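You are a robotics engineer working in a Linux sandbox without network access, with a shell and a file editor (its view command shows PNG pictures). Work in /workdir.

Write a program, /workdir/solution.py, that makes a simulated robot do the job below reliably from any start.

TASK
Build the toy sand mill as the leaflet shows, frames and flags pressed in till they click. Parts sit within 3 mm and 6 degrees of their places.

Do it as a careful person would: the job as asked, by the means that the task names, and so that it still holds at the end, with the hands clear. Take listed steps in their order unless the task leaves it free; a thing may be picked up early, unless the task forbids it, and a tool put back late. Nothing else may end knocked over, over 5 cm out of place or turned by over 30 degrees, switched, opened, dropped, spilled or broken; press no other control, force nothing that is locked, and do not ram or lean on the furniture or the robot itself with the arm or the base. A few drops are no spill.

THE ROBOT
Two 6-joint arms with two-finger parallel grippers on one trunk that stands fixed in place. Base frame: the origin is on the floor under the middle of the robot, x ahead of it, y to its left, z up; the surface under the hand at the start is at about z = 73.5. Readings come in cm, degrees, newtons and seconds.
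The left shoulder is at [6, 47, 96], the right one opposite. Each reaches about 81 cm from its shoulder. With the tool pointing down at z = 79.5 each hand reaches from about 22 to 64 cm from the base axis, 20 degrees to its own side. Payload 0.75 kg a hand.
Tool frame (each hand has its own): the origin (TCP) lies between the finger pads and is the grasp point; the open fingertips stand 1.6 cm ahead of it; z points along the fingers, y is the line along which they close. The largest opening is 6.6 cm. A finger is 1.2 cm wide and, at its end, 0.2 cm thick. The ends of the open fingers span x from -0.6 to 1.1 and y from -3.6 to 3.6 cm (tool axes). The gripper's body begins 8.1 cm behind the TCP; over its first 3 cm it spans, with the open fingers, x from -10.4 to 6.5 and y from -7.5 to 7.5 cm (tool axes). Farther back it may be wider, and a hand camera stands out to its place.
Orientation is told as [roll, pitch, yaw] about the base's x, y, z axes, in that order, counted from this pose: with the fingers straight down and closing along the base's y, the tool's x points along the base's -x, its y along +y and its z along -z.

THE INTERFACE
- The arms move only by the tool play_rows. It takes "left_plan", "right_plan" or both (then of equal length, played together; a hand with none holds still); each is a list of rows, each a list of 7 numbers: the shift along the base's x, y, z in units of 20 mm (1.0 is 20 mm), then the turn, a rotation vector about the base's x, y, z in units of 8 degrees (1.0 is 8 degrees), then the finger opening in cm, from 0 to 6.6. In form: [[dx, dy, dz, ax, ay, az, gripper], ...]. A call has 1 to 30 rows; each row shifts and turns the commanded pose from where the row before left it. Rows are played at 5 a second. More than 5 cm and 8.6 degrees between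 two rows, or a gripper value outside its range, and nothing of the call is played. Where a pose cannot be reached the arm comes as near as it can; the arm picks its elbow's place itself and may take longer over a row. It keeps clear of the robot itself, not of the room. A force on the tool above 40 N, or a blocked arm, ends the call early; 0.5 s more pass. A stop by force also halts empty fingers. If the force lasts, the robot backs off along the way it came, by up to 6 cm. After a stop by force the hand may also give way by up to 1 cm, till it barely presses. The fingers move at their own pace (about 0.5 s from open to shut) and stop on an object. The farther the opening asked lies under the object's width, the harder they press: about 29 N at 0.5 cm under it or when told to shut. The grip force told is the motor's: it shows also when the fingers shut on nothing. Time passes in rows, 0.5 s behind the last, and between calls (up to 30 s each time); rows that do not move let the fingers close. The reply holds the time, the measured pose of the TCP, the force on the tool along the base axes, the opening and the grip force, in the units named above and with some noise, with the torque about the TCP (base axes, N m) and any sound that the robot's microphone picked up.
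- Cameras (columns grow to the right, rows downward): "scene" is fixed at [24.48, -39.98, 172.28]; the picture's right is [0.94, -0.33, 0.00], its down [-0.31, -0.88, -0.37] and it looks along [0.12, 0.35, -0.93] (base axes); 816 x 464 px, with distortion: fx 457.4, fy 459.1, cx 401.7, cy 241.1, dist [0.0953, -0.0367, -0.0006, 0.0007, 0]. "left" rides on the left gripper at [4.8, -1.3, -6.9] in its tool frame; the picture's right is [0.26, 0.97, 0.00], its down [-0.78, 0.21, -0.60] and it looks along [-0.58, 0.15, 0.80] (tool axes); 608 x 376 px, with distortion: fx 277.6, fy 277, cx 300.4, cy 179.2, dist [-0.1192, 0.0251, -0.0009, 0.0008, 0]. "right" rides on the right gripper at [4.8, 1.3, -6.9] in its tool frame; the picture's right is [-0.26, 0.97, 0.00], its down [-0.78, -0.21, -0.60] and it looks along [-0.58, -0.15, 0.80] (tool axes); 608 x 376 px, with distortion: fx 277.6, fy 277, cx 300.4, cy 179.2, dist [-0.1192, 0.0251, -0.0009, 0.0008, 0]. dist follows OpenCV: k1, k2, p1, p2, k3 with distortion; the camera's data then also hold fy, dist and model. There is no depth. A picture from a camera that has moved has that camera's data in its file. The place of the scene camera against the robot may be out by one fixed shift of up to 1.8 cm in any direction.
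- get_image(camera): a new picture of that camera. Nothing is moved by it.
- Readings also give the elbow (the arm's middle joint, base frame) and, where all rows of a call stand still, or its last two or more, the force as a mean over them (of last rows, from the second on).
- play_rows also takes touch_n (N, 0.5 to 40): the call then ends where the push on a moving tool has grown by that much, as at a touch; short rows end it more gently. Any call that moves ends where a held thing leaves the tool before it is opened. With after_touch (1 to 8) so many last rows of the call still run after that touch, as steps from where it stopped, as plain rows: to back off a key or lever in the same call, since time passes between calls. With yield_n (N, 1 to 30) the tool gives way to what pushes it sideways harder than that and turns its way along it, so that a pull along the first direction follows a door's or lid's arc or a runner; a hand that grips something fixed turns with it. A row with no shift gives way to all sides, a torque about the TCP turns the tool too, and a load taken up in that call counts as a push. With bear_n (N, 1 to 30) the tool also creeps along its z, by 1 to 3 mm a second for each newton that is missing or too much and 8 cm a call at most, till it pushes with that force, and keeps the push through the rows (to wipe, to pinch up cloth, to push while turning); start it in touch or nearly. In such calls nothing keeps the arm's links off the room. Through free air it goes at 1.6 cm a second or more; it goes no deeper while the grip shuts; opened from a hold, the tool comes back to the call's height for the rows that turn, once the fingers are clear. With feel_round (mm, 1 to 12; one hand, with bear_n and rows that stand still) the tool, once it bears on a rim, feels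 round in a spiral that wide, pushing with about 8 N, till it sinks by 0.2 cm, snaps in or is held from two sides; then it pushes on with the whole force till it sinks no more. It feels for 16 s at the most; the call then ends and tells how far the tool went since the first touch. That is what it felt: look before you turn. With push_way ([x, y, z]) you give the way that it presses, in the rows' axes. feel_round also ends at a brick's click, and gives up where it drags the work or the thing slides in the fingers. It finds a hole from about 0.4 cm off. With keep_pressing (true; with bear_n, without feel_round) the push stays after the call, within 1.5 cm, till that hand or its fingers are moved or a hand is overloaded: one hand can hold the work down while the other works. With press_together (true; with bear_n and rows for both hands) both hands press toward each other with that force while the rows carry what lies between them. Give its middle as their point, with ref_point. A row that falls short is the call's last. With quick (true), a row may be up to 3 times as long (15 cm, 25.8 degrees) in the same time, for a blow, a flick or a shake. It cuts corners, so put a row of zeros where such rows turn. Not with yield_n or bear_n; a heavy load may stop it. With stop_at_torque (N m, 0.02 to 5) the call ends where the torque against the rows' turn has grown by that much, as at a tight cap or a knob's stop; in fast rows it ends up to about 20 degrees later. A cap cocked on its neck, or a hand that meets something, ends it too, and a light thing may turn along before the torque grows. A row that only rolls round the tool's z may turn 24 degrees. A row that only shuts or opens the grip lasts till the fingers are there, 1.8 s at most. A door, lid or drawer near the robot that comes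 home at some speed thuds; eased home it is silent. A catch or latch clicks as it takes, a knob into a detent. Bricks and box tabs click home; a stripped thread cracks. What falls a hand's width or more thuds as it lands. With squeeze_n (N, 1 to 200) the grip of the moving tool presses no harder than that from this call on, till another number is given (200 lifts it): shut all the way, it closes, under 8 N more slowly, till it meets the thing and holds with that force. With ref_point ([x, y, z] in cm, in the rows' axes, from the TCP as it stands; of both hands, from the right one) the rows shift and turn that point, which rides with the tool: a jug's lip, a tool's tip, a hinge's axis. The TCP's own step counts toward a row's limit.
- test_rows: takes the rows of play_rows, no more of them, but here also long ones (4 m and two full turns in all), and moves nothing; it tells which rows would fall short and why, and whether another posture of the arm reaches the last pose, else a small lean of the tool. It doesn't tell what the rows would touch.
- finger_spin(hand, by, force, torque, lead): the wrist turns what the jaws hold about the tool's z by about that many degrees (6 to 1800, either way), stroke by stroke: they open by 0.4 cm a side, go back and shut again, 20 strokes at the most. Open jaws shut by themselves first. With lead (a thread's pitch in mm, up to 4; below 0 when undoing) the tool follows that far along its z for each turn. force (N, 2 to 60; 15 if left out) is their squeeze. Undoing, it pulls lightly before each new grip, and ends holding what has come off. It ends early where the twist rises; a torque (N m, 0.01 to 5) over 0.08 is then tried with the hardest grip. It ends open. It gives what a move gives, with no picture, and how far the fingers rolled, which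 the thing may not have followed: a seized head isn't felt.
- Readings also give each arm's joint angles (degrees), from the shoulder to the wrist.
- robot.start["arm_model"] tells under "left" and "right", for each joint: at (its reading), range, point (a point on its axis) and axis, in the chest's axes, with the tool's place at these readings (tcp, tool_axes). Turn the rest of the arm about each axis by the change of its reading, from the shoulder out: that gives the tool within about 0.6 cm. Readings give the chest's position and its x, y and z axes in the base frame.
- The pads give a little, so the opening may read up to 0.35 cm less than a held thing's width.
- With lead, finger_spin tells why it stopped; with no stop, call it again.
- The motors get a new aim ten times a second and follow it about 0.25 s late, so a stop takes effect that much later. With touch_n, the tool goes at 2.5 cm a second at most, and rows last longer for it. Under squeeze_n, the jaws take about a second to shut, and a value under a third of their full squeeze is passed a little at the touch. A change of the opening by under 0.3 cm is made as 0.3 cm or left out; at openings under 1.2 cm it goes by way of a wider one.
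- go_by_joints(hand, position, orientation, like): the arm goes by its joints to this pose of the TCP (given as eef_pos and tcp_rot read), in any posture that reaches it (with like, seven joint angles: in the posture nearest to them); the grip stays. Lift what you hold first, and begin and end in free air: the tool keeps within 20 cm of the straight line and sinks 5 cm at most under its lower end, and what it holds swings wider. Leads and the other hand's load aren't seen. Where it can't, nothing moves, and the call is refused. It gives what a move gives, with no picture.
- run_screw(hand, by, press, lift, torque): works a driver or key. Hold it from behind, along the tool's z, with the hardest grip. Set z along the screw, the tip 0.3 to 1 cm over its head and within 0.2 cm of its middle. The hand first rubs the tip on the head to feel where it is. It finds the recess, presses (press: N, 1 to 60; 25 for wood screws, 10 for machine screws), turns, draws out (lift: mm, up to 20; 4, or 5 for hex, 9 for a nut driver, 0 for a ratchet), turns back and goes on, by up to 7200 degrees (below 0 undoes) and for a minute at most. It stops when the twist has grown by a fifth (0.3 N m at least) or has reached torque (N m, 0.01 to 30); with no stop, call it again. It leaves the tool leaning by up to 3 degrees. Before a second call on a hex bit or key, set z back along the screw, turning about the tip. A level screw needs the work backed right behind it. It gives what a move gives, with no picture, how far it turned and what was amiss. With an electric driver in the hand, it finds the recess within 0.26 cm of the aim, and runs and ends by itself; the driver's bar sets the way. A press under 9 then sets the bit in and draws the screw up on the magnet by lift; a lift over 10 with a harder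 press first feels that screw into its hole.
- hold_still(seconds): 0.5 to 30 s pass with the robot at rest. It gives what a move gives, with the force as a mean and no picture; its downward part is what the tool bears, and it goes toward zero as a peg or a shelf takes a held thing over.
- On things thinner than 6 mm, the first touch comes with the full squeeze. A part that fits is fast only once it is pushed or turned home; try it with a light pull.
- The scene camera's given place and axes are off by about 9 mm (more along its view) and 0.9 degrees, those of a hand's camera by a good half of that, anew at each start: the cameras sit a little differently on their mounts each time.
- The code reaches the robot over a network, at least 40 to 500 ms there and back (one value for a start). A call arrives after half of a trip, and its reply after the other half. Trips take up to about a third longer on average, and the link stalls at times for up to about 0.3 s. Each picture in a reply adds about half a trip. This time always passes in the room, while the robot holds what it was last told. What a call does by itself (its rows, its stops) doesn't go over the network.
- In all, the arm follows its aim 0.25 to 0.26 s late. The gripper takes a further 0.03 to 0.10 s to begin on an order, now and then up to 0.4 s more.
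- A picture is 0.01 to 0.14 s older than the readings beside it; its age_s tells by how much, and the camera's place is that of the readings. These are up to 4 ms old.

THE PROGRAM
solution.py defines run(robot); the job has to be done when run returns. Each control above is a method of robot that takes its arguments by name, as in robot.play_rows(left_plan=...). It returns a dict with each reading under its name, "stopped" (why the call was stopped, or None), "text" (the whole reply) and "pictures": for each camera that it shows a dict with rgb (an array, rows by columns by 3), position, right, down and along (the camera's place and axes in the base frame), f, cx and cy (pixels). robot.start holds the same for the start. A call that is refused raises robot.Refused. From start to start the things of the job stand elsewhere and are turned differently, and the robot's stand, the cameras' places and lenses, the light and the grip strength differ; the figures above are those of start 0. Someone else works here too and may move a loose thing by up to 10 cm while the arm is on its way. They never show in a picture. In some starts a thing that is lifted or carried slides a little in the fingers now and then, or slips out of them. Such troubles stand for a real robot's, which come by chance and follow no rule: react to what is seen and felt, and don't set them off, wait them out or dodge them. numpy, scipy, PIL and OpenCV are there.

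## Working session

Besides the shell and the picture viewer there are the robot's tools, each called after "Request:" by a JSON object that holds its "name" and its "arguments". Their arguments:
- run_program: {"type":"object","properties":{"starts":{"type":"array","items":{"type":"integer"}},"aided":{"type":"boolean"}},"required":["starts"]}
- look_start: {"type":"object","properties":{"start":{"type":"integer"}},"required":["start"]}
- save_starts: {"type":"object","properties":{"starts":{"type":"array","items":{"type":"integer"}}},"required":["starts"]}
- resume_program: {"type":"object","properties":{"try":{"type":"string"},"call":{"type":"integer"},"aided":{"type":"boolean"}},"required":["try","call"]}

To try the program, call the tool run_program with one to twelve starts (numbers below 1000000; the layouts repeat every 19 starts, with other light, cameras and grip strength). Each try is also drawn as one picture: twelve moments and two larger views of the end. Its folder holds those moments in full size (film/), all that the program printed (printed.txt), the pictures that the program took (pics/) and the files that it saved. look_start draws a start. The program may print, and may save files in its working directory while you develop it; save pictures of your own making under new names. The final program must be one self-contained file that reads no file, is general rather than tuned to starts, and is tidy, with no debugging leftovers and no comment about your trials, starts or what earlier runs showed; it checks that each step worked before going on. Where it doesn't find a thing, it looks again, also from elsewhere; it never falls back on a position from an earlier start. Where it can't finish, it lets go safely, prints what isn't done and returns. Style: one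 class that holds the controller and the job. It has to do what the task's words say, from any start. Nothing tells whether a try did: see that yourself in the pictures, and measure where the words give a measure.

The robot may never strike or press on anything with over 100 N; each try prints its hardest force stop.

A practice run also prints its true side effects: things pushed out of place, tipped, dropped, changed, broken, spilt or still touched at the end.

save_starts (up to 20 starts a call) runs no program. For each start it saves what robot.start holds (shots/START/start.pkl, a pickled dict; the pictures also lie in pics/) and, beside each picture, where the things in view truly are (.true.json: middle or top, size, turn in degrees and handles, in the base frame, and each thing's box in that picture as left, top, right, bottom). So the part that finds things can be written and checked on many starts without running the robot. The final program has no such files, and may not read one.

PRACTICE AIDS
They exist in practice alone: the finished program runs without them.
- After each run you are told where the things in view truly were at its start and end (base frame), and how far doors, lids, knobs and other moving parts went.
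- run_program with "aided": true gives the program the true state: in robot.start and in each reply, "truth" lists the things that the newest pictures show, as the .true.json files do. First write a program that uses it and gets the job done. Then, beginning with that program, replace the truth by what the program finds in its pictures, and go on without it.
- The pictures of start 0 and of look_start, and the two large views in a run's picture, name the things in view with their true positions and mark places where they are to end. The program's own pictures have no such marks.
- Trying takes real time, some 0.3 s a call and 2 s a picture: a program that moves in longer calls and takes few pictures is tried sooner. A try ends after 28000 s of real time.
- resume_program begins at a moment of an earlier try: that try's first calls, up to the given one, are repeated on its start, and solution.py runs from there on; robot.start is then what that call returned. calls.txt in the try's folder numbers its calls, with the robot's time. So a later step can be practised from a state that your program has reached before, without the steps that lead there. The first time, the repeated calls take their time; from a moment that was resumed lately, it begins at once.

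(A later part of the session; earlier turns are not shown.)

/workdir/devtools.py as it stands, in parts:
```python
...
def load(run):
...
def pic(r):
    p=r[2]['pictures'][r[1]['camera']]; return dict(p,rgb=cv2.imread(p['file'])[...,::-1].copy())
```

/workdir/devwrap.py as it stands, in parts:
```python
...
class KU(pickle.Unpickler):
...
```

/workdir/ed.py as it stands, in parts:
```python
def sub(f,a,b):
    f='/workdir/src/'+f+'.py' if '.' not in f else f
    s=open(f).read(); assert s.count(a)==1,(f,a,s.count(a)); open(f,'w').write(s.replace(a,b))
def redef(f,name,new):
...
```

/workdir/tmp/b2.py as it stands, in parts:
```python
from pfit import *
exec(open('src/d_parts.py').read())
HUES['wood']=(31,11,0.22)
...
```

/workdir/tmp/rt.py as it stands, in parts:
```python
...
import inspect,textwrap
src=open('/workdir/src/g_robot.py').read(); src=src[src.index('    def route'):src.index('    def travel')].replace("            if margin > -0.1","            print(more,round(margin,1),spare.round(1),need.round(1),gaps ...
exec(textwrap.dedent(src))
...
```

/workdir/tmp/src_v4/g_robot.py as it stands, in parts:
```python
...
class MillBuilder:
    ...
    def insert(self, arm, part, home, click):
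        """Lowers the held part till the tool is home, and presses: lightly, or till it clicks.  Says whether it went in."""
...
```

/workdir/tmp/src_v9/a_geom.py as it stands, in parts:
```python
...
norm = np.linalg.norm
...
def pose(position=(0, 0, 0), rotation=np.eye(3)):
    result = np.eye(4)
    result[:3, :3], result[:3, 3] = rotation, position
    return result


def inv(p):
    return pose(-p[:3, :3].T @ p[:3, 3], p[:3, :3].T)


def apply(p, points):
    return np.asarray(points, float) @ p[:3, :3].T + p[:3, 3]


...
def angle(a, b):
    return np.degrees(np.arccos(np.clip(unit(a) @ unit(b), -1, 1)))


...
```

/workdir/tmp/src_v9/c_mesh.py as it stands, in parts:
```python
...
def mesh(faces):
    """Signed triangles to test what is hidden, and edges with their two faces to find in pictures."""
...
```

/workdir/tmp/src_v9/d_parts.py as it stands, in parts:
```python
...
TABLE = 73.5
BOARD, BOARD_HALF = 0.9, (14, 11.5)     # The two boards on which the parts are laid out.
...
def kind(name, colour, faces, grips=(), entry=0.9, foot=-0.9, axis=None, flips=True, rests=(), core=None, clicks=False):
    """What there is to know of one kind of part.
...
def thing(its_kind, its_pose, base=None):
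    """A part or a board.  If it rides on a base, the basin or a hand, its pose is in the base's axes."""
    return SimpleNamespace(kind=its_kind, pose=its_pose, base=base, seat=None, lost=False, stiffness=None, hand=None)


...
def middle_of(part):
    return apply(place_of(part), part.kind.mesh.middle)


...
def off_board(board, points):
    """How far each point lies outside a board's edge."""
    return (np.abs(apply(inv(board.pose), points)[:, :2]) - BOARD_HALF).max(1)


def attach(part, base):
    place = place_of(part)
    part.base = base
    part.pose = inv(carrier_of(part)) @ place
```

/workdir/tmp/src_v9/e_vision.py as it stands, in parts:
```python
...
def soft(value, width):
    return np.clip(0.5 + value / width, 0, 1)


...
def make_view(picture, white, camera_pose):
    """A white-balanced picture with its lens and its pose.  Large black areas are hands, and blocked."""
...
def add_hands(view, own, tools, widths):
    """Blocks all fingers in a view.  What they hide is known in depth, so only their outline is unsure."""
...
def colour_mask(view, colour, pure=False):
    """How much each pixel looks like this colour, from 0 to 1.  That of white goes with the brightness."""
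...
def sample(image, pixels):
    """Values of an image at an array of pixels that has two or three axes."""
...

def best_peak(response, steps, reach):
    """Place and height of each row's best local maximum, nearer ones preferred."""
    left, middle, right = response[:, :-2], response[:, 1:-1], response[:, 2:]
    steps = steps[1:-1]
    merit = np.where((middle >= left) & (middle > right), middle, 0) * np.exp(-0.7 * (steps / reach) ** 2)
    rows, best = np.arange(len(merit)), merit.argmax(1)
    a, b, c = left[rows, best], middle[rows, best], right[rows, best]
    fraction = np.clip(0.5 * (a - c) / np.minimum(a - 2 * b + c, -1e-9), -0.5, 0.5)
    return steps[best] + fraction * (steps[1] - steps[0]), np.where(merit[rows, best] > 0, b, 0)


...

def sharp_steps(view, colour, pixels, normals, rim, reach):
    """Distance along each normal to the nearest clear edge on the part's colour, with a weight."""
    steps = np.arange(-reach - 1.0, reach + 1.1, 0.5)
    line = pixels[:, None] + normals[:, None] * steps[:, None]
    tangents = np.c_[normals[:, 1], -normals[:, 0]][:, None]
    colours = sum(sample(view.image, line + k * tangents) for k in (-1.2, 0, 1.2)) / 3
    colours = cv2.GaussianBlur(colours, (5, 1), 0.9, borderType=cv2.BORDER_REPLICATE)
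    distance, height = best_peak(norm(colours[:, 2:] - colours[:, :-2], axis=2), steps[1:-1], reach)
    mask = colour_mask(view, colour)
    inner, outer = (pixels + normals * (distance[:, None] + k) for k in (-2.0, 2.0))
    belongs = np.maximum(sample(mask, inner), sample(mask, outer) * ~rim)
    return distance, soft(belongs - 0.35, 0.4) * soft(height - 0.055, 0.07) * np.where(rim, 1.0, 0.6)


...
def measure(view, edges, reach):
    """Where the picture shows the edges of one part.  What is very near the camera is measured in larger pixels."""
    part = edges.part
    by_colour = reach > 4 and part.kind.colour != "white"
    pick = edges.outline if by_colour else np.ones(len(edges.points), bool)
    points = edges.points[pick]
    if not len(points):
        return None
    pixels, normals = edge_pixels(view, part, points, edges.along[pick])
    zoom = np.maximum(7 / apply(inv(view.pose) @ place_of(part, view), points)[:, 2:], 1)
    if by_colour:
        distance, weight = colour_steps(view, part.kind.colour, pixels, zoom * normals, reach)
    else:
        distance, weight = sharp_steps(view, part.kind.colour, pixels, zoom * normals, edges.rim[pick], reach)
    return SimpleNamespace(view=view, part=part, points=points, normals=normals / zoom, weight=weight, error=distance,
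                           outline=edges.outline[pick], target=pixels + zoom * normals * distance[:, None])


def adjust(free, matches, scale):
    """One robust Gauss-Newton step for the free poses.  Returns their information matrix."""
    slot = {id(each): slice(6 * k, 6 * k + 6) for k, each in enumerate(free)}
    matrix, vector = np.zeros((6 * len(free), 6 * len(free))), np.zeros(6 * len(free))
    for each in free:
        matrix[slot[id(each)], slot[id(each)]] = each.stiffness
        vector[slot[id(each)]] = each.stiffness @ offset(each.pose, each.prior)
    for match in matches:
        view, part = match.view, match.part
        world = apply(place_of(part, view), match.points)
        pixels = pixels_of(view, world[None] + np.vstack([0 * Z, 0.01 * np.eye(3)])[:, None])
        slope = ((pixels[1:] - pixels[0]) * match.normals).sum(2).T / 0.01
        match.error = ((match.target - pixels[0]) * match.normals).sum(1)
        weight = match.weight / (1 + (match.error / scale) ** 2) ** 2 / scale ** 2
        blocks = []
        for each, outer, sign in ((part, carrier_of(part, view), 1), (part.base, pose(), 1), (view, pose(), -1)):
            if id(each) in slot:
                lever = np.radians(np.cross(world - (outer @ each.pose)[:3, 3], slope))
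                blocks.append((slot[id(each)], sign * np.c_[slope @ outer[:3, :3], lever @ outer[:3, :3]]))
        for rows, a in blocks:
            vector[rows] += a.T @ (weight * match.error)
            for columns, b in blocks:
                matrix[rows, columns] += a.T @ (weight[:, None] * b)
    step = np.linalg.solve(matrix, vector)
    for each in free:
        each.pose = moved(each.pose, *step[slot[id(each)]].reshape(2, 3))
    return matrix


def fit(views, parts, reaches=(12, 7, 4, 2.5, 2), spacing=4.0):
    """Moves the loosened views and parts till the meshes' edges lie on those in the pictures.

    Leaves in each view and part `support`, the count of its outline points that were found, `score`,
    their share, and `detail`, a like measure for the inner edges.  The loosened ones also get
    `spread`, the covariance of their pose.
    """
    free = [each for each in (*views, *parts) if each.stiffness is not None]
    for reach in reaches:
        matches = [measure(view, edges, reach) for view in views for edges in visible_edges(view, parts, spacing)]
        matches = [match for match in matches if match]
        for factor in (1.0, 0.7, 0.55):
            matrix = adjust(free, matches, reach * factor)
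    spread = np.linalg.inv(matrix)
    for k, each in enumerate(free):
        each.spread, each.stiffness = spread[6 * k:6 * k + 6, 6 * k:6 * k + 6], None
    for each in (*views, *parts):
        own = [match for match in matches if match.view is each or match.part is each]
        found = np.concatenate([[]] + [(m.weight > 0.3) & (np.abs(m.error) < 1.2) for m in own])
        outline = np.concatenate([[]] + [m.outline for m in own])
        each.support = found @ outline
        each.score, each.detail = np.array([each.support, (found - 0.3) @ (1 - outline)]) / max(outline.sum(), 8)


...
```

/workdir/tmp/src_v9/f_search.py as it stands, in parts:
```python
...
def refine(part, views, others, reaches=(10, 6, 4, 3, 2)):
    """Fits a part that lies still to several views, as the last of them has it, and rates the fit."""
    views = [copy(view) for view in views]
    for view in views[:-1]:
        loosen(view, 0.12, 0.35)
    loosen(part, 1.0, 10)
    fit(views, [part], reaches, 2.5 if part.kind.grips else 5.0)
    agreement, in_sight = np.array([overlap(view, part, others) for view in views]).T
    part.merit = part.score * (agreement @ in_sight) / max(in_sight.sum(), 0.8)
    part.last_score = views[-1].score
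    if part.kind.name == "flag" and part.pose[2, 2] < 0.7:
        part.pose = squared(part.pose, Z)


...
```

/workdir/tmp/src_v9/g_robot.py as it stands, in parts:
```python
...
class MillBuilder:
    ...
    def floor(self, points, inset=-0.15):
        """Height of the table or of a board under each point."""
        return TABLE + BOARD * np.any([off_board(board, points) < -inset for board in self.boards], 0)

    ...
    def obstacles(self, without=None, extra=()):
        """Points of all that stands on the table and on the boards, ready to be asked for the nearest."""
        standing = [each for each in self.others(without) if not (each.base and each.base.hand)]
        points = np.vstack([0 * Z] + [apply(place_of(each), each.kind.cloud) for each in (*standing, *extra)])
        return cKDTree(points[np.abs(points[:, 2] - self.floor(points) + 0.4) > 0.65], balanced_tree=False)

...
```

```bash
cd /workdir && python - <<'E'
from ed import *
G='src/g_robot.py'; D='src/d_parts.py'; F='src/f_search.py'; V='src/e_vision.py'
sub(D,'''def attach(part, base):''','''def floor_under(boards, points, inset=-0.15):
    """Height of the table or of a board under each point."""
    return TABLE + BOARD * np.any([off_board(board, points) < -inset for board in boards], 0)


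def attach(part, base):''')
redef(G,'floor','')
s=open(G).read(); s=s.replace('self.floor(','floor_under(self.boards, '); open(G,'w').write(s)
sub(V,'''def adjust(free, matches, scale):''','''def floor_push(part, boards):
    """The terms of the normal equations that keep a loose part from sinking into the table or a board."""
    corners = apply(part.pose, part.kind.mesh.corners)
    depth = floor_under(boards, corners, 0.5) - GIVE - corners[:, 2]
    slope = np.c_[0 * corners + Z, np.radians(np.cross(corners - part.pose[:3, 3], Z))][depth > 0]
    weight = FW / max(len(slope), 1)
    return weight * slope.T @ slope, weight * slope.T @ depth[depth > 0]


GIVE, FW, POL = 0.15, 2e4, 0.6


def adjust(free, matches, scale, boards):''')
sub(V,'''    for match in matches:
        view, part = match.view, match.part
''','''    if boards:
        stiffness, push = floor_push(free[-1], boards)
        matrix[-6:, -6:] += stiffness
        vector[-6:] += push
    for match in matches:
        view, part = match.view, match.part
''')
sub(V,"reaches=(12, 7, 4, 2.5, 2), spacing=4.0):","reaches=(12, 7, 4, 2.5, 2), spacing=4.0, boards=()):")
sub(V,"adjust(free, matches, reach * factor)","adjust(free, matches, reach * factor, boards)")
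sub(V,'''    `spread`, the covariance of their pose.''','''    `spread`, the covariance of their pose.  If the boards are given, the last part lies on them or on the table.''')
sub(F,'''    fit(views, [part], reaches, 2.5 if part.kind.grips else 5.0)''','''    boards = [other for other in others if other.kind.colour == "wood"]
    fit(views, [part], reaches, 2.5 if part.kind.grips else 5.0, boards)''')
redef(V,'sharp_steps','''def sharp_steps(view, colour, pixels, normals, rim, outline, reach):
    """Distance along each normal to the nearest clear edge on the part's colour, with a weight.

    For the outline, an edge counts less if the colour goes on beyond it.
    """
    steps = np.arange(-reach - 1.0, reach + 1.1, 0.5)
    line = pixels[:, None] + normals[:, None] * steps[:, None]
    tangents = np.c_[normals[:, 1], -normals[:, 0]][:, None]
    colours = sum(sample(view.image, line + k * tangents) for k in (-1.2, 0, 1.2)) / 3
    colours = cv2.GaussianBlur(colours, (5, 1), 0.9, borderType=cv2.BORDER_REPLICATE)
    mask = colour_mask(view, colour)
    goes_on = sample(mask, line[:, 1:-1] + 2 * normals[:, None]) * outline[:, None] * (colour != "white")
    distance, height = best_peak(norm(colours[:, 2:] - colours[:, :-2], axis=2), steps[1:-1], reach, 1 - POL * goes_on)
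    inner, outer = (pixels + normals * (distance[:, None] + k) for k in (-2.0, 2.0))
    belongs = np.maximum(sample(mask, inner), sample(mask, outer) * ~rim)
    return distance, soft(belongs - 0.35, 0.4) * soft(height - 0.055, 0.07) * np.where(rim, 1.0, 0.6)
''')
sub(V,"def best_peak(response, steps, reach):","def best_peak(response, steps, reach, liking=1.0):")
sub(V,"np.where((middle >= left) & (middle > right), middle, 0) * np.exp(-0.7 * (steps / reach) ** 2)","((middle >= left) & (middle > right)) * (liking * response)[:, 1:-1] * np.exp(-0.7 * (steps / reach) ** 2)")
sub(V,"zoom * normals, edges.rim[pick], reach)","zoom * normals, edges.rim, edges.outline, reach)")
E
cat > tmp/t33.py <<'E'
import sys; sys.path.insert(0,'tmp')
from vf import *
import dev, copy as cp
cv2.setNumThreads(1)
C=KU(open('tmp/close.pkl','rb')).load()
kinds=sys.argv[1].split(','); SETS=eval(sys.argv[2]); R=[]
for c in C:
    if not any(k in c.P[0].kind.name for k in kinds): continue
    V=[]
    for l,g in zip(c.V,c.G):
        v=make_view(pic(g),l.arm.white,l.first); add_hands(v,l.arm.hand,dict(l.tools,**{l.arm.hand:l.first@inv(l.arm.mount)}),l.widths); vars(v).update(vars(l)); V.append(v)
    row=[]
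    for S in SETS:
        vars(dev).update(S); finds=[]
        for reaches in ((10,6,4,3,2),(4,4,3,2))[:3-len(V)]:
            p=thing(c.P[0].kind,c.P[0].pose); refine(p,V,c.boards,reaches); finds.append(p)
        p=max(finds,key=likelihood); pts=apply(p.pose,p.kind.mesh.corners)
        tilt=angle(p.pose[:3,2],Z) if p.kind.axis is not X else c.t['tilt']
        row.append(np.r_[middle_of(p)-c.t['centre'],tilt-c.t['tilt'],p.score,p.last_score,(floor_under(c.boards,pts,.5)-pts[:,2]).max()])
    R.append((c.run,c.k,c.P[0].kind.name,len(V),np.array(row)))
pickle.dump(R,open('tmp/t33_%s.pkl'%kinds[0],'wb'))
for name in sorted({r[2] for r in R}):
    for nv in (1,2):
        A=np.array([r[4] for r in R if r[2]==name and r[3]==nv and r[4][0,5]>.28])
        for s,S in enumerate(SETS):
            a=A[:,s]; print('%-13s %d n%3d'%(name,nv,len(a)),s,'z',np.percentile(a[:,2],[2,10,50,90,98]),'tilt',np.percentile(abs(a[:,3]),[50,90,98]).round(1),'xy %.2f'%np.percentile(norm(a[:,:2],axis=1),90),'score %.2f'%a[:,4].mean(),'sunk',np.percentile(a[:,6],[50,90,98]))
E
(python tmp/t33.py cup "[dict(FW=0,POL=0),dict(FW=2e4,POL=0),dict(FW=0,POL=.6),dict(FW=2e4,POL=.6),dict(FW=2e4,POL=.8)]" > tmp/o1.txt &  python tmp/t33.py white "[dict(FW=0),dict(FW=2e4),dict(FW=2e5)]" > tmp/o2.txt; wait); cat tmp/o1.txt tmp/o2.txt
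```

```text
cup           1 n 57 0 z [-1.7  -1.41 -1.13 -0.53  0.03] tilt [7.7 8.9 9.1] xy 1.16 score 0.71 sunk [1.36 1.65 1.91]
cup           1 n 57 1 z [-0.15 -0.13 -0.05  0.07  0.1 ] tilt [0.7 1.1 1.4] xy 0.71 score 0.57 sunk [0.07 0.15 0.15]
cup           1 n 57 2 z [-0.04  0.02  0.06  0.14  0.3 ] tilt [0.4 0.7 1.2] xy 0.74 score 0.82 sunk [-0.05  0.    0.06]
cup           1 n 57 3 z [-0.1  -0.02  0.06  0.14  0.3 ] tilt [0.4 1.  1.4] xy 0.74 score 0.82 sunk [-0.05  0.04  0.15]
cup           1 n 57 4 z [-0.11  0.02  0.06  0.14  0.3 ] tilt [0.4 0.8 1.1] xy 0.73 score 0.82 sunk [-0.05  0.    0.14]
cup           2 n 40 0 z [-0.05 -0.01  0.09  0.21  0.34] tilt [0.3 0.6 4.1] xy 0.74 score 0.85 sunk [-0.08  0.05  0.07]
cup           2 n 40 1 z [-0.05 -0.01  0.08  0.18  0.23] tilt [0.3 4.8 5.8] xy 0.74 score 0.82 sunk [-0.07  0.06  0.15]
cup           2 n 40 2 z [-0.05  0.01  0.09  0.21  0.34] tilt [0.3 0.6 1.5] xy 0.74 score 0.90 sunk [-0.08  0.    0.05]
cup           2 n 40 3 z [-0.05  0.01  0.09  0.21  0.32] tilt [0.3 3.7 5.7] xy 0.74 score 0.89 sunk [-0.08  0.05  0.06]
cup           2 n 40 4 z [-0.05  0.01  0.09  0.21  0.33] tilt [0.3 3.7 5.6] xy 0.74 score 0.89 sunk [-0.08  0.04  0.06]
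white deck    1 n 72 0 z [-0.77 -0.7  -0.09  0.05  0.12] tilt [ 0.9 11.2 12.6] xy 1.17 score 0.71 sunk [0.13 1.39 1.59]
white deck    1 n 72 1 z [-0.15 -0.13 -0.06  0.08  0.13] tilt [0.4 0.8 1.2] xy 1.04 score 0.71 sunk [0.1  0.15 0.15]
white deck    1 n 72 2 z [-0.15 -0.13 -0.06  0.06  0.12] tilt [0.4 0.8 1.3] xy 1.04 score 0.71 sunk [0.11 0.15 0.15]
white deck    2 n 40 0 z [-0.14 -0.09  0.03  0.11  0.27] tilt [0.3 0.6 0.6] xy 0.95 score 0.82 sunk [-0.    0.11  0.2 ]
white deck    2 n 40 1 z [-0.13 -0.09  0.03  0.11  0.27] tilt [0.3 0.6 0.6] xy 0.95 score 0.82 sunk [-0.    0.11  0.16]
white deck    2 n 40 2 z [-0.13 -0.09  0.03  0.11  0.27] tilt [0.3 0.6 0.6] xy 0.95 score 0.82 sunk [-0.    0.11  0.15]
```

```bash
cd /workdir && S="[dict(FW=0,POL=0),dict(FW=2e4,POL=0),dict(FW=2e4,POL=.6)]"; (python tmp/t33.py flag,funnel,sieve "$S" > tmp/o1.txt &  python tmp/t33.py frame,green,wheel,basin "$S" > tmp/o2.txt; wait); cat tmp/o1.txt tmp/o2.txt
```

```text
flag          1 n175 0 z [-0.65 -0.26  0.09  0.39  0.67] tilt [0.7 3.  4.2] xy 1.00 score 0.91 sunk [-0.11  0.22  0.5 ]
flag          1 n175 1 z [-0.42 -0.23  0.09  0.39  0.67] tilt [0.6 2.8 4.3] xy 1.00 score 0.91 sunk [-0.11  0.15  0.21]
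flag          1 n175 2 z [-0.44 -0.22  0.14  0.5   0.71] tilt [0.7 3.2 4.3] xy 1.01 score 0.92 sunk [-0.13  0.13  0.18]
flag          2 n156 0 z [-0.23 -0.06  0.11  0.31  0.53] tilt [0.4 1.8 2.3] xy 0.97 score 0.94 sunk [-0.12  0.14  0.25]
flag          2 n156 1 z [-0.25 -0.05  0.11  0.3   0.53] tilt [0.4 1.6 2.4] xy 0.97 score 0.94 sunk [-0.12  0.13  0.15]
flag          2 n156 2 z [-0.25 -0.05  0.12  0.3   0.53] tilt [0.4 1.6 2.5] xy 0.97 score 0.94 sunk [-0.12  0.13  0.15]
funnel        1 n 31 0 z [-0.1  -0.08  0.09  0.19  0.21] tilt [0.3 0.6 0.8] xy 1.09 score 0.94 sunk [-0.11  0.13  0.15]
funnel        1 n 31 1 z [-0.09 -0.08  0.09  0.19  0.21] tilt [0.3 0.6 0.7] xy 1.09 score 0.94 sunk [-0.11  0.13  0.15]
funnel        1 n 31 2 z [-0.09 -0.08  0.09  0.19  0.22] tilt [0.3 0.6 0.8] xy 1.09 score 0.94 sunk [-0.11  0.14  0.15]
funnel        2 n 31 0 z [-0.04  0.    0.14  0.18  0.2 ] tilt [0.3 0.6 0.9] xy 1.10 score 0.92 sunk [-0.12  0.05  0.09]
funnel        2 n 31 1 z [-0.04  0.    0.14  0.18  0.2 ] tilt [0.3 0.6 0.9] xy 1.10 score 0.92 sunk [-0.12  0.06  0.09]
funnel        2 n 31 2 z [-0.04  0.    0.14  0.18  0.2 ] tilt [0.3 0.6 0.9] xy 1.10 score 0.92 sunk [-0.12  0.06  0.09]
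sieve         1 n 39 0 z [-0.12 -0.09  0.02  0.12  0.17] tilt [0.8 1.2 1.5] xy 1.04 score 0.99 sunk [0.03 0.13 0.2 ]
sieve         1 n 39 1 z [-0.11 -0.07  0.02  0.13  0.17] tilt [0.8 1.2 1.5] xy 1.04 score 0.99 sunk [0.03 0.12 0.15]
sieve         1 n 39 2 z [-0.12 -0.07  0.02  0.13  0.17] tilt [0.8 1.2 1.5] xy 1.04 score 0.99 sunk [0.02 0.12 0.15]
sieve         2 n 36 0 z [-0.11 -0.09  0.03  0.16  0.19] tilt [0.6 1.  1.1] xy 1.08 score 0.98 sunk [0.02 0.16 0.19]
sieve         2 n 36 1 z [-0.09 -0.07  0.03  0.16  0.19] tilt [0.6 1.  1.1] xy 1.08 score 0.98 sunk [0.02 0.15 0.15]
sieve         2 n 36 2 z [-0.09 -0.07  0.03  0.17  0.19] tilt [0.6 1.  1.1] xy 1.08 score 0.98 sunk [0.02 0.15 0.15]
basin         1 n 35 0 z [-0.14 -0.09  0.04  0.16  0.25] tilt [0.4 0.7 0.9] xy 0.70 score 0.97 sunk [0.01 0.18 0.22]
basin         1 n 35 1 z [-0.11 -0.08  0.04  0.16  0.25] tilt [0.4 0.6 0.9] xy 0.70 score 0.97 sunk [0.01 0.15 0.15]
basin         1 n 35 2 z [-0.11 -0.08  0.05  0.17  0.25] tilt [0.4 0.6 0.8] xy 0.70 score 0.97 sunk [0.01 0.15 0.15]
basin         2 n 34 0 z [-0.09 -0.02  0.1   0.26  0.32] tilt [0.3 0.7 0.8] xy 0.70 score 0.98 sunk [-0.06  0.09  0.16]
basin         2 n 34 1 z [-0.08 -0.02  0.1   0.26  0.32] tilt [0.3 0.7 0.7] xy 0.70 score 0.98 sunk [-0.06  0.09  0.15]
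basin         2 n 34 2 z [-0.08 -0.02  0.1   0.26  0.33] tilt [0.2 0.7 0.8] xy 0.70 score 0.98 sunk [-0.06  0.09  0.15]
green deck    1 n 39 0 z [-0.11 -0.06  0.06  0.11  0.17] tilt [0.6 1.1 6. ] xy 0.81 score 0.89 sunk [-0.03  0.12  0.29]
green deck    1 n 39 1 z [-0.07 -0.03  0.06  0.12  0.17] tilt [0.6 1.1 4.3] xy 0.81 score 0.89 sunk [-0.03  0.12  0.15]
green deck    1 n 39 2 z [-0.05 -0.03  0.06  0.11  0.17] tilt [0.6 1.1 4.2] xy 0.80 score 0.89 sunk [-0.03  0.08  0.15]
green deck    2 n 35 0 z [-0.02 -0.01  0.05  0.11  0.16] tilt [0.4 0.8 1. ] xy 0.83 score 0.88 sunk [-0.    0.05  0.06]
green deck    2 n 35 1 z [-0.02 -0.01  0.05  0.11  0.16] tilt [0.4 0.8 1. ] xy 0.83 score 0.88 sunk [-0.    0.05  0.06]
green deck    2 n 35 2 z [-0.02 -0.01  0.05  0.11  0.16] tilt [0.4 0.8 1. ] xy 0.83 score 0.88 sunk [-0.    0.05  0.06]
orange frame  1 n 86 0 z [-0.3  -0.22 -0.1   0.    0.14] tilt [0.4 0.7 1. ] xy 0.86 score 0.93 sunk [-0.2  -0.06  0.07]
orange frame  1 n 86 1 z [-0.34 -0.22 -0.1   0.    0.14] tilt [0.4 0.7 1.6] xy 0.86 score 0.93 sunk [-0.2  -0.05  0.13]
orange frame  1 n 86 2 z [-0.35 -0.22 -0.1   0.    0.15] tilt [0.4 0.7 2.3] xy 0.86 score 0.92 sunk [-0.2  -0.06  0.15]
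orange frame  2 n 75 0 z [-0.21 -0.16 -0.02  0.08  0.14] tilt [0.4 0.8 1.4] xy 0.86 score 0.88 sunk [-0.28 -0.14 -0.07]
orange frame  2 n 75 1 z [-0.21 -0.16 -0.02  0.08  0.14] tilt [0.4 0.8 1.4] xy 0.86 score 0.88 sunk [-0.28 -0.14 -0.07]
orange frame  2 n 75 2 z [-0.21 -0.16 -0.02  0.08  0.14] tilt [0.4 1.2 1.8] xy 0.86 score 0.87 sunk [-0.28 -0.14 -0.06]
purple wheel  1 n 37 0 z [-0.43 -0.39 -0.29  0.03  0.14] tilt [0. 0. 0.] xy 0.92 score 0.78 sunk [-0.32 -0.24 -0.14]
purple wheel  1 n 37 1 z [-0.43 -0.39 -0.29  0.03  0.14] tilt [0. 0. 0.] xy 0.92 score 0.78 sunk [-0.32 -0.24 -0.14]
purple wheel  1 n 37 2 z [-0.4  -0.36 -0.04  0.15  0.22] tilt [0. 0. 0.] xy 0.90 score 0.75 sunk [-0.59 -0.26 -0.14]
purple wheel  2 n 37 0 z [-0.2  -0.08 -0.    0.13  0.18] tilt [0. 0. 0.] xy 0.86 score 0.77 sunk [-0.66 -0.53 -0.16]
purple wheel  2 n 37 1 z [-0.2  -0.08 -0.    0.13  0.18] tilt [0. 0. 0.] xy 0.86 score 0.77 sunk [-0.66 -0.53 -0.16]
purple wheel  2 n 37 2 z [-0.15  0.03  0.14  0.29  0.59] tilt [0. 0. 0.] xy 0.87 score 0.74 sunk [-0.77 -0.55 -0.15]
red frame     1 n119 0 z [-0.32 -0.19 -0.07  0.02  0.11] tilt [0.5 0.8 1.2] xy 0.84 score 0.75 sunk [-0.17  0.09  0.35]
red frame     1 n119 1 z [-0.31 -0.19 -0.07  0.03  0.11] tilt [0.5 0.8 1.2] xy 0.84 score 0.75 sunk [-0.17  0.09  0.14]
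red frame     1 n119 2 z [-0.26 -0.19 -0.06  0.02  0.11] tilt [0.5 0.8 1.2] xy 0.84 score 0.75 sunk [-0.17  0.09  0.14]
red frame     2 n 83 0 z [-0.22 -0.13 -0.02  0.09  0.17] tilt [0.4 0.7 0.9] xy 0.84 score 0.75 sunk [-0.26 -0.16 -0.06]
red frame     2 n 83 1 z [-0.22 -0.13 -0.02  0.09  0.17] tilt [0.4 0.7 0.9] xy 0.84 score 0.75 sunk [-0.26 -0.16 -0.06]
red frame     2 n 83 2 z [-0.22 -0.13 -0.01  0.09  0.18] tilt [0.4 0.7 0.9] xy 0.84 score 0.75 sunk [-0.28 -0.17 -0.06]
yellow wheel  1 n 36 0 z [-0.32 -0.27 -0.18  0.09  0.12] tilt [0. 0. 0.] xy 0.75 score 0.82 sunk [-0.47 -0.38 -0.33]
yellow wheel  1 n 36 1 z [-0.32 -0.27 -0.18  0.09  0.12] tilt [0. 0. 0.] xy 0.75 score 0.82 sunk [-0.47 -0.38 -0.33]
yellow wheel  1 n 36 2 z [-0.09  0.01  0.11  0.2   0.24] tilt [0. 0. 0.] xy 0.72 score 0.81 sunk [-0.77 -0.67 -0.57]
yellow wheel  2 n 36 0 z [-0.05  0.04  0.17  0.53  0.62] tilt [0. 0. 0.] xy 0.75 score 0.76 sunk [-0.86 -0.67 -0.63]
yellow wheel  2 n 36 1 z [-0.05  0.04  0.17  0.53  0.62] tilt [0. 0. 0.] xy 0.75 score 0.76 sunk [-0.86 -0.67 -0.63]
yellow wheel  2 n 36 2 z [0.08 0.13 0.51 0.7  0.74] tilt [0. 0. 0.] xy 0.80 score 0.73 sunk [-1.15 -0.77 -0.71]
```

```bash
cd /workdir && python - <<'E'
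from ed import *
V='src/e_vision.py'
sub(V,'''GIVE, FW, POL = 0.15, 2e4, 0.6


''','')
sub(V,"- GIVE -","- 0.15 -"); sub(V,"FW /","2e4 /")
sub(V,'''    For the outline, an edge counts less if the colour goes on beyond it.''','''    The cup's pale rim is clearer on its inner side, so for its outline an edge with pink beyond it counts less.''')
sub(V,'''* (colour != "white")
''','''* (colour == "pink")
''')
sub(V,"1 - POL * goes_on","1 - 0.6 * goes_on")
E
cat tmp/t21.py | head -30; cat tmp/rt.py | head -30; W=220 tmp/fl.sh 027_start112 10 11 'plan|MISHAP|placed|picked|travel|!!|route' | head -24
```

```text
import sys; sys.path.insert(0,'/workdir/tmp')
from vf import *
def dry(s,part,goal):
    for n in range(5):
        attach(part,None); t0=time.time()
        try: arm,hold,tool,site=s.plan(part,goal)
        except RuntimeError as e: print('   ',e); break
        dt=time.time()-t0
        key=(arm.hand,id(hold)); e=s.site_holds(part,site)[key]; a=s.holds(part,s.grounded(part),dict.fromkeys(SIDE, [2.5 * Z]),SLACK).get(key)
        print('   ',arm.hand[0],ts(tool),'c%.1f'%(a.cost if a else -1),'->',ts(e.tool),'c%.1f'%e.cost,inverse(arm.hand,e.tool).round() if site is goal else 'VIA','%.0fs'%dt,'h%.1f'%(hold.tool@pose(1.35*Z))[2,3],flush=True)
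        part.base,part.pose=site.base,site.pose
        if site is goal: part.seat=goal.pose; break
if __name__=='__main__':
  for a in sys.argv[1:]:
    r=Run(a); s=r.state('step9'); s.bad_poses=[]
    if s.basin.pose[0,0]<0: s.basin.pose=s.basin.pose@s.basin.kind.twins[1]
    for part,x in zip([t for t in s.things if t.kind.name=='flag'],(SPAN,-SPAN)):
        part.pose=squared(part.pose,Z) if part.pose[2,2]<.7 else part.pose
        goal=s.site(pose((x,0,17.8)),s.basin,[t for t in s.things if t.kind.name=='white deck'])
        print(a,middle_of(part)-s.middle(),part.pose[:3,2].round(2),part.pose[:3,0].round(2))
        dry(s,part,goal)
import sys; sys.path.insert(0,'/workdir/tmp')
from vf import *
r=Run(sys.argv[1]); s=r.state(sys.argv[2]); n0,n1=map(int,sys.argv[3:5]); h=sys.argv[5]; arm=s.arms[h]; s.snaps=s.pops=0
MillBuilder.take_in(s,r.R[n1][2]); tool=arm.pose; MillBuilder.take_in(s,r.R[n0][2]); arm.opening=arm.width
import inspect,textwrap
src=open('/workdir/src/g_robot.py').read(); src=src[src.index('    def route'):src.index('    def travel')].replace("            if margin > -0.1","            print(more,round(margin,1),spare.round(1),need.round(1),gaps.min())\n            if margin > -0.1")
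exec(textwrap.dedent(src))
if len(sys.argv)>6: s.things=[t for t in s.things if not(t.kind.name==sys.argv[6] and norm(middle_of(t)-arm.pose[:3,3])<8)]
print(arm.q.round(),inverse(h,tool).round()); route(s,arm,tool)
 plan [584 t941 cpu202] flag [ 61.98 -22.7 74.25] right [ 61.3 -20.8 75.4] yaw125 tilt3 roll-15 w 0.6 via [ 33.48 -47.02 74.13] [-86.8 -35.9 34.7]
 travel [585 t959 cpu202] r [ 59.7 -26.8 86.5] yaw80 tilt-0 roll0 q [ 20. 53. 43. 0. 84. -59.] err 0.3 0.3
 travel [588 t963 cpu203] r [ 60.8 -21.3 80.1] yaw124 tilt3 roll-15 q [ 23. 52. 58. 6. 56. -103.] err 0.3 0.3
 picked [598 t975 cpu203] w 0.47 m1.18 [ 0.03 -0.02 -0.05 1.11 1.46 -0. ]
 travel [599 t982 cpu203] r [ 31.5 -44.8 78.4] yaw-45 tilt4 roll-14 q [ 13. 15. 134. -16. 42. 71.] err 0.0 0.4
 placed [610 t997 cpu204] flag [0.15 0.39] [ 33.52 -46.97 74.25] [-86.5 -36.2 34.6] TRUE [35.99 1.77 3. ] y-99 t92 [ 5.37 -0. 21.2 ] y0 t0
 plan [610 t997 cpu207] flag [ 31.84 -43.96 74.15] right [ 31.5 -45. 74.8] yaw135 tilt-47 roll-0 w 0.6 via [10. 4.2 2.1] [ -0. -0. -135.]
 travel [611 t1006 cpu207] r [ 31.6 -48.7 86.4] yaw105 tilt-0 roll0 q [ -4. -5. 137. -0. 48. -109.] err 0.1 0.1
 !! [613 t1010 cpu208] ["right hand out of reach, approached as far as the arm can: row 10 (row 10: the arm would meet the robot's body; short by 2.0 cm and 7.0 degrees)"]
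MISHAP [614 t1011 cpu208] the right arm stopped short: out of reach
 plan [614 t1011 cpu212] flag [ 31.84 -43.86 74.06] right [ 31.4 -45. 74.7] yaw136 tilt-48 roll-15 w 0.6 via [10. -4.2 2.1] [ -0. -0. -135.]
 travel [615 t1017 cpu212] r [ 31.7 -48.6 86.3] yaw106 tilt-0 roll0 q [ -3. -5. 137. -0. 48. -110.] err 0.1 0.4
 !! [617 t1021 cpu213] ["right hand out of reach, approached as far as the arm can: row 12 (row 12: the arm would meet the robot's body; short by 0.5 cm and 2.0 degrees)"]
MISHAP [618 t1022 cpu213] the right arm stopped short: out of reach
 plan [618 t1022 cpu217] flag [ 31.82 -43.77 73.91] right [ 31.4 -45. 74.8] yaw136 tilt-47 roll-15 w 0.6 via [10. -4.2 2.1] [ -0. -0. -135.]
 travel [619 t1029 cpu217] r [ 31.7 -48.5 86.1] yaw106 tilt-0 roll0 q [ -3. -4. 137. -0. 48. -110.] err 0.2 0.3
 !! [621 t1033 cpu218] ["right hand out of reach, approached as far as the arm can: row 11 (row 11: the arm would meet the robot's body; short by 0.5 cm and 2.0 degrees)"]
MISHAP [622 t1034 cpu218] the right arm stopped short: out of reach
 plan [622 t1034 cpu223] flag [ 31.83 -43.87 74.11] right [ 31.6 -45.4 75.2] yaw-44 tilt48 roll15 w 0.6 via [10. 4.2 2.1] [ -0. -0. -90.]
 travel [623 t1044 cpu223] r [ 27.8 -41.4 86.3] yaw-14 tilt-0 roll0 q [ 14. -10. 143. -0. 48. 28.] err 0.2 0.3
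 !! [625 t1050 cpu223] ["right hand out of reach, approached as far as the arm can: row 23 (row 23: the arm would meet the robot's body; short by 0.2 cm and 6.0 degrees)"]
MISHAP [626 t1051 cpu223] the right arm stopped short: out of reach
 plan [626 t1051 cpu228] flag [ 31.72 -43.78 74.47] right [ 31.5 -45.3 75.2] yaw-44 tilt46 roll15 w 0.6 via [10. 4.2 2.1] [ -0. -0. -90.]
 travel [627 t1061 cpu228] r [ 27.7 -41.2 86.7] yaw-14 tilt-0 roll0 q [ 15. -12. 143. -0. 48. 29.] err 0.2 0.4
```

```bash
cd /workdir && grep -n -B16 -A3 'MISHAP.*stopped short' runs/027_start117/log.txt | cut -c1-220; cat runs/027_start117/printed.txt
```

```text
547-     at [0.03 0.04 0.42]
548-     at [0.11 0.08 0.15]
549-  lower [589 t905 cpu170] True [-0.22  0.05 -0.12]
550- placed [591 t910 cpu170] flag [0.18 0.26] [ 42.82 -43.98  74.28] [ 71.  -70.6 -68.4] TRUE [23.9   4.31  3.8 ] y-133 t93 [ 5.31 -0.12 21.2 ] y0 t0 basin [35.2, 0.9, 74.3] -46.0
551- plan [591 t910 cpu174] flag [ 39.5  -44.94  74.16] right [ 40.  -43.8  74.7] yaw180 tilt-47 roll15 w 0.6 via [10.   4.2  2.1] [  0.   0. 180.]
552-  travel [592 t918 cpu174] r [ 40.6 -47.6  86.4] yaw135 tilt-10 roll0 q [   4.    6.  123.  -11.   44. -124.] err 0.2 0.1
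553-  fit#117 flag  s0.75 n85 [-0.06 -0.03 -0.08 10.24  1.09  0.2 ] | views [0.75]
554-  fit#118 flag  s0.74 n87 [-0.07 -0.   -0.16  9.76  1.72  0.34] | views [0.74]
555-  travel [594 t923 cpu175] r [ 38.8 -43.5  78.7] yaw180 tilt-47 roll15 q [  21.   21.  153. -142.   44.  -24.] err 0.2 0.3
556-  fit#119 flag  s0.86 n252 [ 0.56  0.15  0.03  3.3  -1.15 -0.47] | views [0.68 0.97]
557-    nudge [ 0.15  0.09  0.08  0.14 -0.59 -0.14]
558-    nudge [ 0.15 -0.04 -0.    0.4  -1.26 -0.1 ]
559-    nudge [ 0.05 -0.13 -0.07  0.35 -1.29 -0.25]
560-    nudge [ 0.05 -0.07 -0.27  0.11 -0.73  0.29]
561-    nudge [ 0.05 -0.09 -0.25 -0.12  0.03  0.34]
562-  !! [601 t931 cpu175] ['stopped in row 2 (right hand): the force on the tool passed its limit at 40 N (the readings are from after the stop); the commanded pose is now the measured one']
563:MISHAP [602 t932 cpu175] the right arm stopped short: stopped in row 2 (right hand): the force on the tool passed its limit at 40 N (the readings are from after the stop); the commanded pose is now the measured one
564- plan [602 t932 cpu179] flag [ 39.8  -45.05  74.04] right [ 40.3 -44.3  74.7] yaw-180 tilt-47 roll-15 w 0.6 via [10.   4.2  2.1] [  0.   0. 180.]
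565-  travel [603 t940 cpu180] r [ 40.9 -47.7  86.3] yaw135 tilt-10 roll0 q [   3.    7.  123.  -11.   44. -125.] err 0.1 0.3
566-  fit#120 flag  s0.74 n85 [ 0.02 -0.03  0.19 10.32 -1.76  0.14] | views [0.74]
[792 t1220 cpu208] 1:DROP5; 4:DROP1; 6:DROP3; 10:right arm stopped short: stopped in r; 12:DROP2
```

```bash
cd /workdir && ls && cat build.sh && wc -l src/* && cat src/b_kin*
```

```text
base.py
build.sh
dev.py
devtools.py
devwrap.py
e1.py
e2.py
e3.py
e4.py
e5.py
ed.py
kin.py
mkres.sh
par.sh
pics
runs
shapes.py
shots
solution.py
src
start0
t_drop.py
t_full.py
t_joint.py
t_survey.py
tmp
#!/bin/bash
# build.sh [tail]: concatenates the sources; with a tail, a development version
cd /workdir; cat $(ls src/*.py | LC_ALL=C sort) > solution.py
if [ -n "$1" ]; then cat devtools.py devwrap.py $1 >> solution.py; fi
python -c "import ast;ast.parse(open('solution.py').read())" && wc -l solution.py
    80 src/a_geom.py
   105 src/b_kin.py
    92 src/c_mesh.py
    52 src/cc_hand.py
   256 src/d_parts.py
   325 src/e_vision.py
   225 src/f_search.py
   832 src/g_robot.py
  1967 total
# -------------------------------------------------------------------------------------- arms

SIDE = {"left": -1, "right": 1}
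OTHER = {"left": "right", "right": "left"}
SHOULDER = {hand: np.array([6.0, -47.0 * side, 96.0]) for hand, side in SIDE.items()}
UPPER_ARM, FOREARM, HAND = np.array([5.955, 0.0, 30.0]), 30.0, 19.975
# The joint angles that are planned with, and those that may be asked for at all.
JOINT_LOW, JOINT_HIGH = np.array([[-168.0, -55, 24, -168, 9, -168], [168, 68, 165, 168, 121, 168]])
JOINT_RANGE = np.array([[-174.0, -100, 17, -174, -100, -174], [174, 69.6, 175, 174, 125, 174]])
DOWN = np.diag([-1.0, 1.0, -1.0])
BULK = (0, 0, -HAND), (0, -6.3, -9.3), (0, 6.3, -9.3), (5.4, 0, -7.7), (-9.2, 0, -11.8)     # A hand's outmost points.


def chain(hand, q):
    """Tool pose at these joint angles, with a point on each joint's axis and the axes."""
    point, rotation = SHOULDER[hand], np.eye(3)
    points, axes = [], []
    roll = SIDE[hand] * Z
    links = (0 * Z, UPPER_ARM, FOREARM * Z, 0 * Z, 0 * Z, HAND * Z)
    for value, axis, link in zip(q, (roll, Y, Y, roll, Y, roll), links):
        points.append(point)
        axes.append(rotation @ axis)
        rotation = rotation @ turn(axis * value)
        point = point + rotation @ link
    return pose(point, rotation), np.array(points), np.array(axes)


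def forward(hand, q):
    return chain(hand, q)[0]


def jacobian(hand, q, point):
    """Shift of a point that rides with the tool, and the tool's turn, per degree of each joint."""
    _, points, axes = chain(hand, q)
    return np.vstack([np.radians(np.cross(axes, point - points)).T, axes.T])


def inverse(hand, tool):
    """Joint angles for a tool pose, elbow up and wrist bent down.  If it is too far off, the arm points at it."""
    wrist = tool[:3, 3] - HAND * tool[:3, 2] - SHOULDER[hand]
    upper, crank = norm(UPPER_ARM), angle(UPPER_ARM, Z)
    span = min(max(norm(wrist), 5), upper + FOREARM - 1e-6)
    lift = np.degrees(np.arccos((upper ** 2 + span ** 2 - FOREARM ** 2) / (2 * upper * span)))
    bend = np.degrees(np.arccos((span ** 2 - upper ** 2 - FOREARM ** 2) / (2 * upper * FOREARM)))
    waist, shoulder, elbow = heading(wrist), angle(wrist, Z) - lift - crank, bend + crank
    rest = (turn(Z * waist) @ turn(Y * (shoulder + elbow))).T @ tool[:3, :3]
    side = SIDE[hand]
    return np.array([side * waist, shoulder, elbow, side * heading(rest[:, 2]), angle(rest[:, 2], Z),
                     side * heading([-rest[2, 0], rest[2, 1]])])


def overstretched(q):
    return q[2] < JOINT_RANGE[0, 2]


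def attitude(yaw, tilt=0.0):
    """The tool pointing down, then leaning so that its fingers point to the heading `yaw`."""
    return turn(Z * yaw) @ turn(-Y * tilt) @ DOWN


def off_the_body(tool):
    """How much farther from the robot's own body a hand is than it has to be."""
    x, y, _ = apply(tool, BULK).T
    return min(np.hypot(x, y).min() - 20, x.min() - 14.5)


def posture(hand, tool):
    """Joint angles for a tool pose if the arm can take it with some room to spare, else None."""
    q = inverse(hand, tool)
    return q if (JOINT_LOW < q).all() and (q < JOINT_HIGH).all() and off_the_body(tool) > 0 else None


def strain(q):
    """How awkward a posture is: a stretched elbow, a straight wrist, much roll, a joint near its end."""
    if q is None:
        return np.inf
    near_the_end = max(5 - min((q - JOINT_LOW).min(), (JOINT_HIGH - q).min()), 0)
    return ((max(50 - q[2], 0) / 15) ** 2 + (max(35 - q[4], 0) / 14) ** 2
            + (q[3] / 110) ** 2 + (q[5] / 140) ** 4 + 0.6 * near_the_end)


def raised(hand, tool, height):
    """The tool pose swung up about the shoulder by about that height, which keeps it in reach."""
    wrist = tool[:3, 3] - HAND * tool[:3, 2] - SHOULDER[hand]
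    return moved(tool, turn(unit(np.cross(wrist, Z)) * np.degrees(height / norm(wrist))) @ wrist - wrist)


def lag(q, way):
    """How far the soft joints stay from their command, by weight and by friction, after a move of this way."""
    upper, lower, roll, bend = np.sin(np.radians([q[1] + angle(UPPER_ARM, Z), q[1] + q[2], q[3], q[4]]))
    sag = np.array([0, 0.85 * upper + 0.67 * lower, 0.62 * lower, -0.34 * lower * roll * bend, 0, 0])
    friction = np.array([0.13, 0.14 + 0.46 * (upper + lower), 0.4, 0.17, 0.15, 0.12])
    return sag - friction * np.tanh(way / 0.1)


def joint_path(hand, stops, step):
    """Joint angles through these stops, so close that the tool goes about `step` from one to the next."""
    path = []
    for a, b in zip(stops, stops[1:]):
        poses = [forward(hand, q) for q in np.linspace(a, b, 5)]
        shift, rotation = sum(norm(offset(*pair).reshape(2, 3), axis=1) for pair in zip(poses, poses[1:]))
        path += list(np.linspace(a, b, int(max(shift / step, rotation / 7.5)) + 2)[1:])
    return path
```

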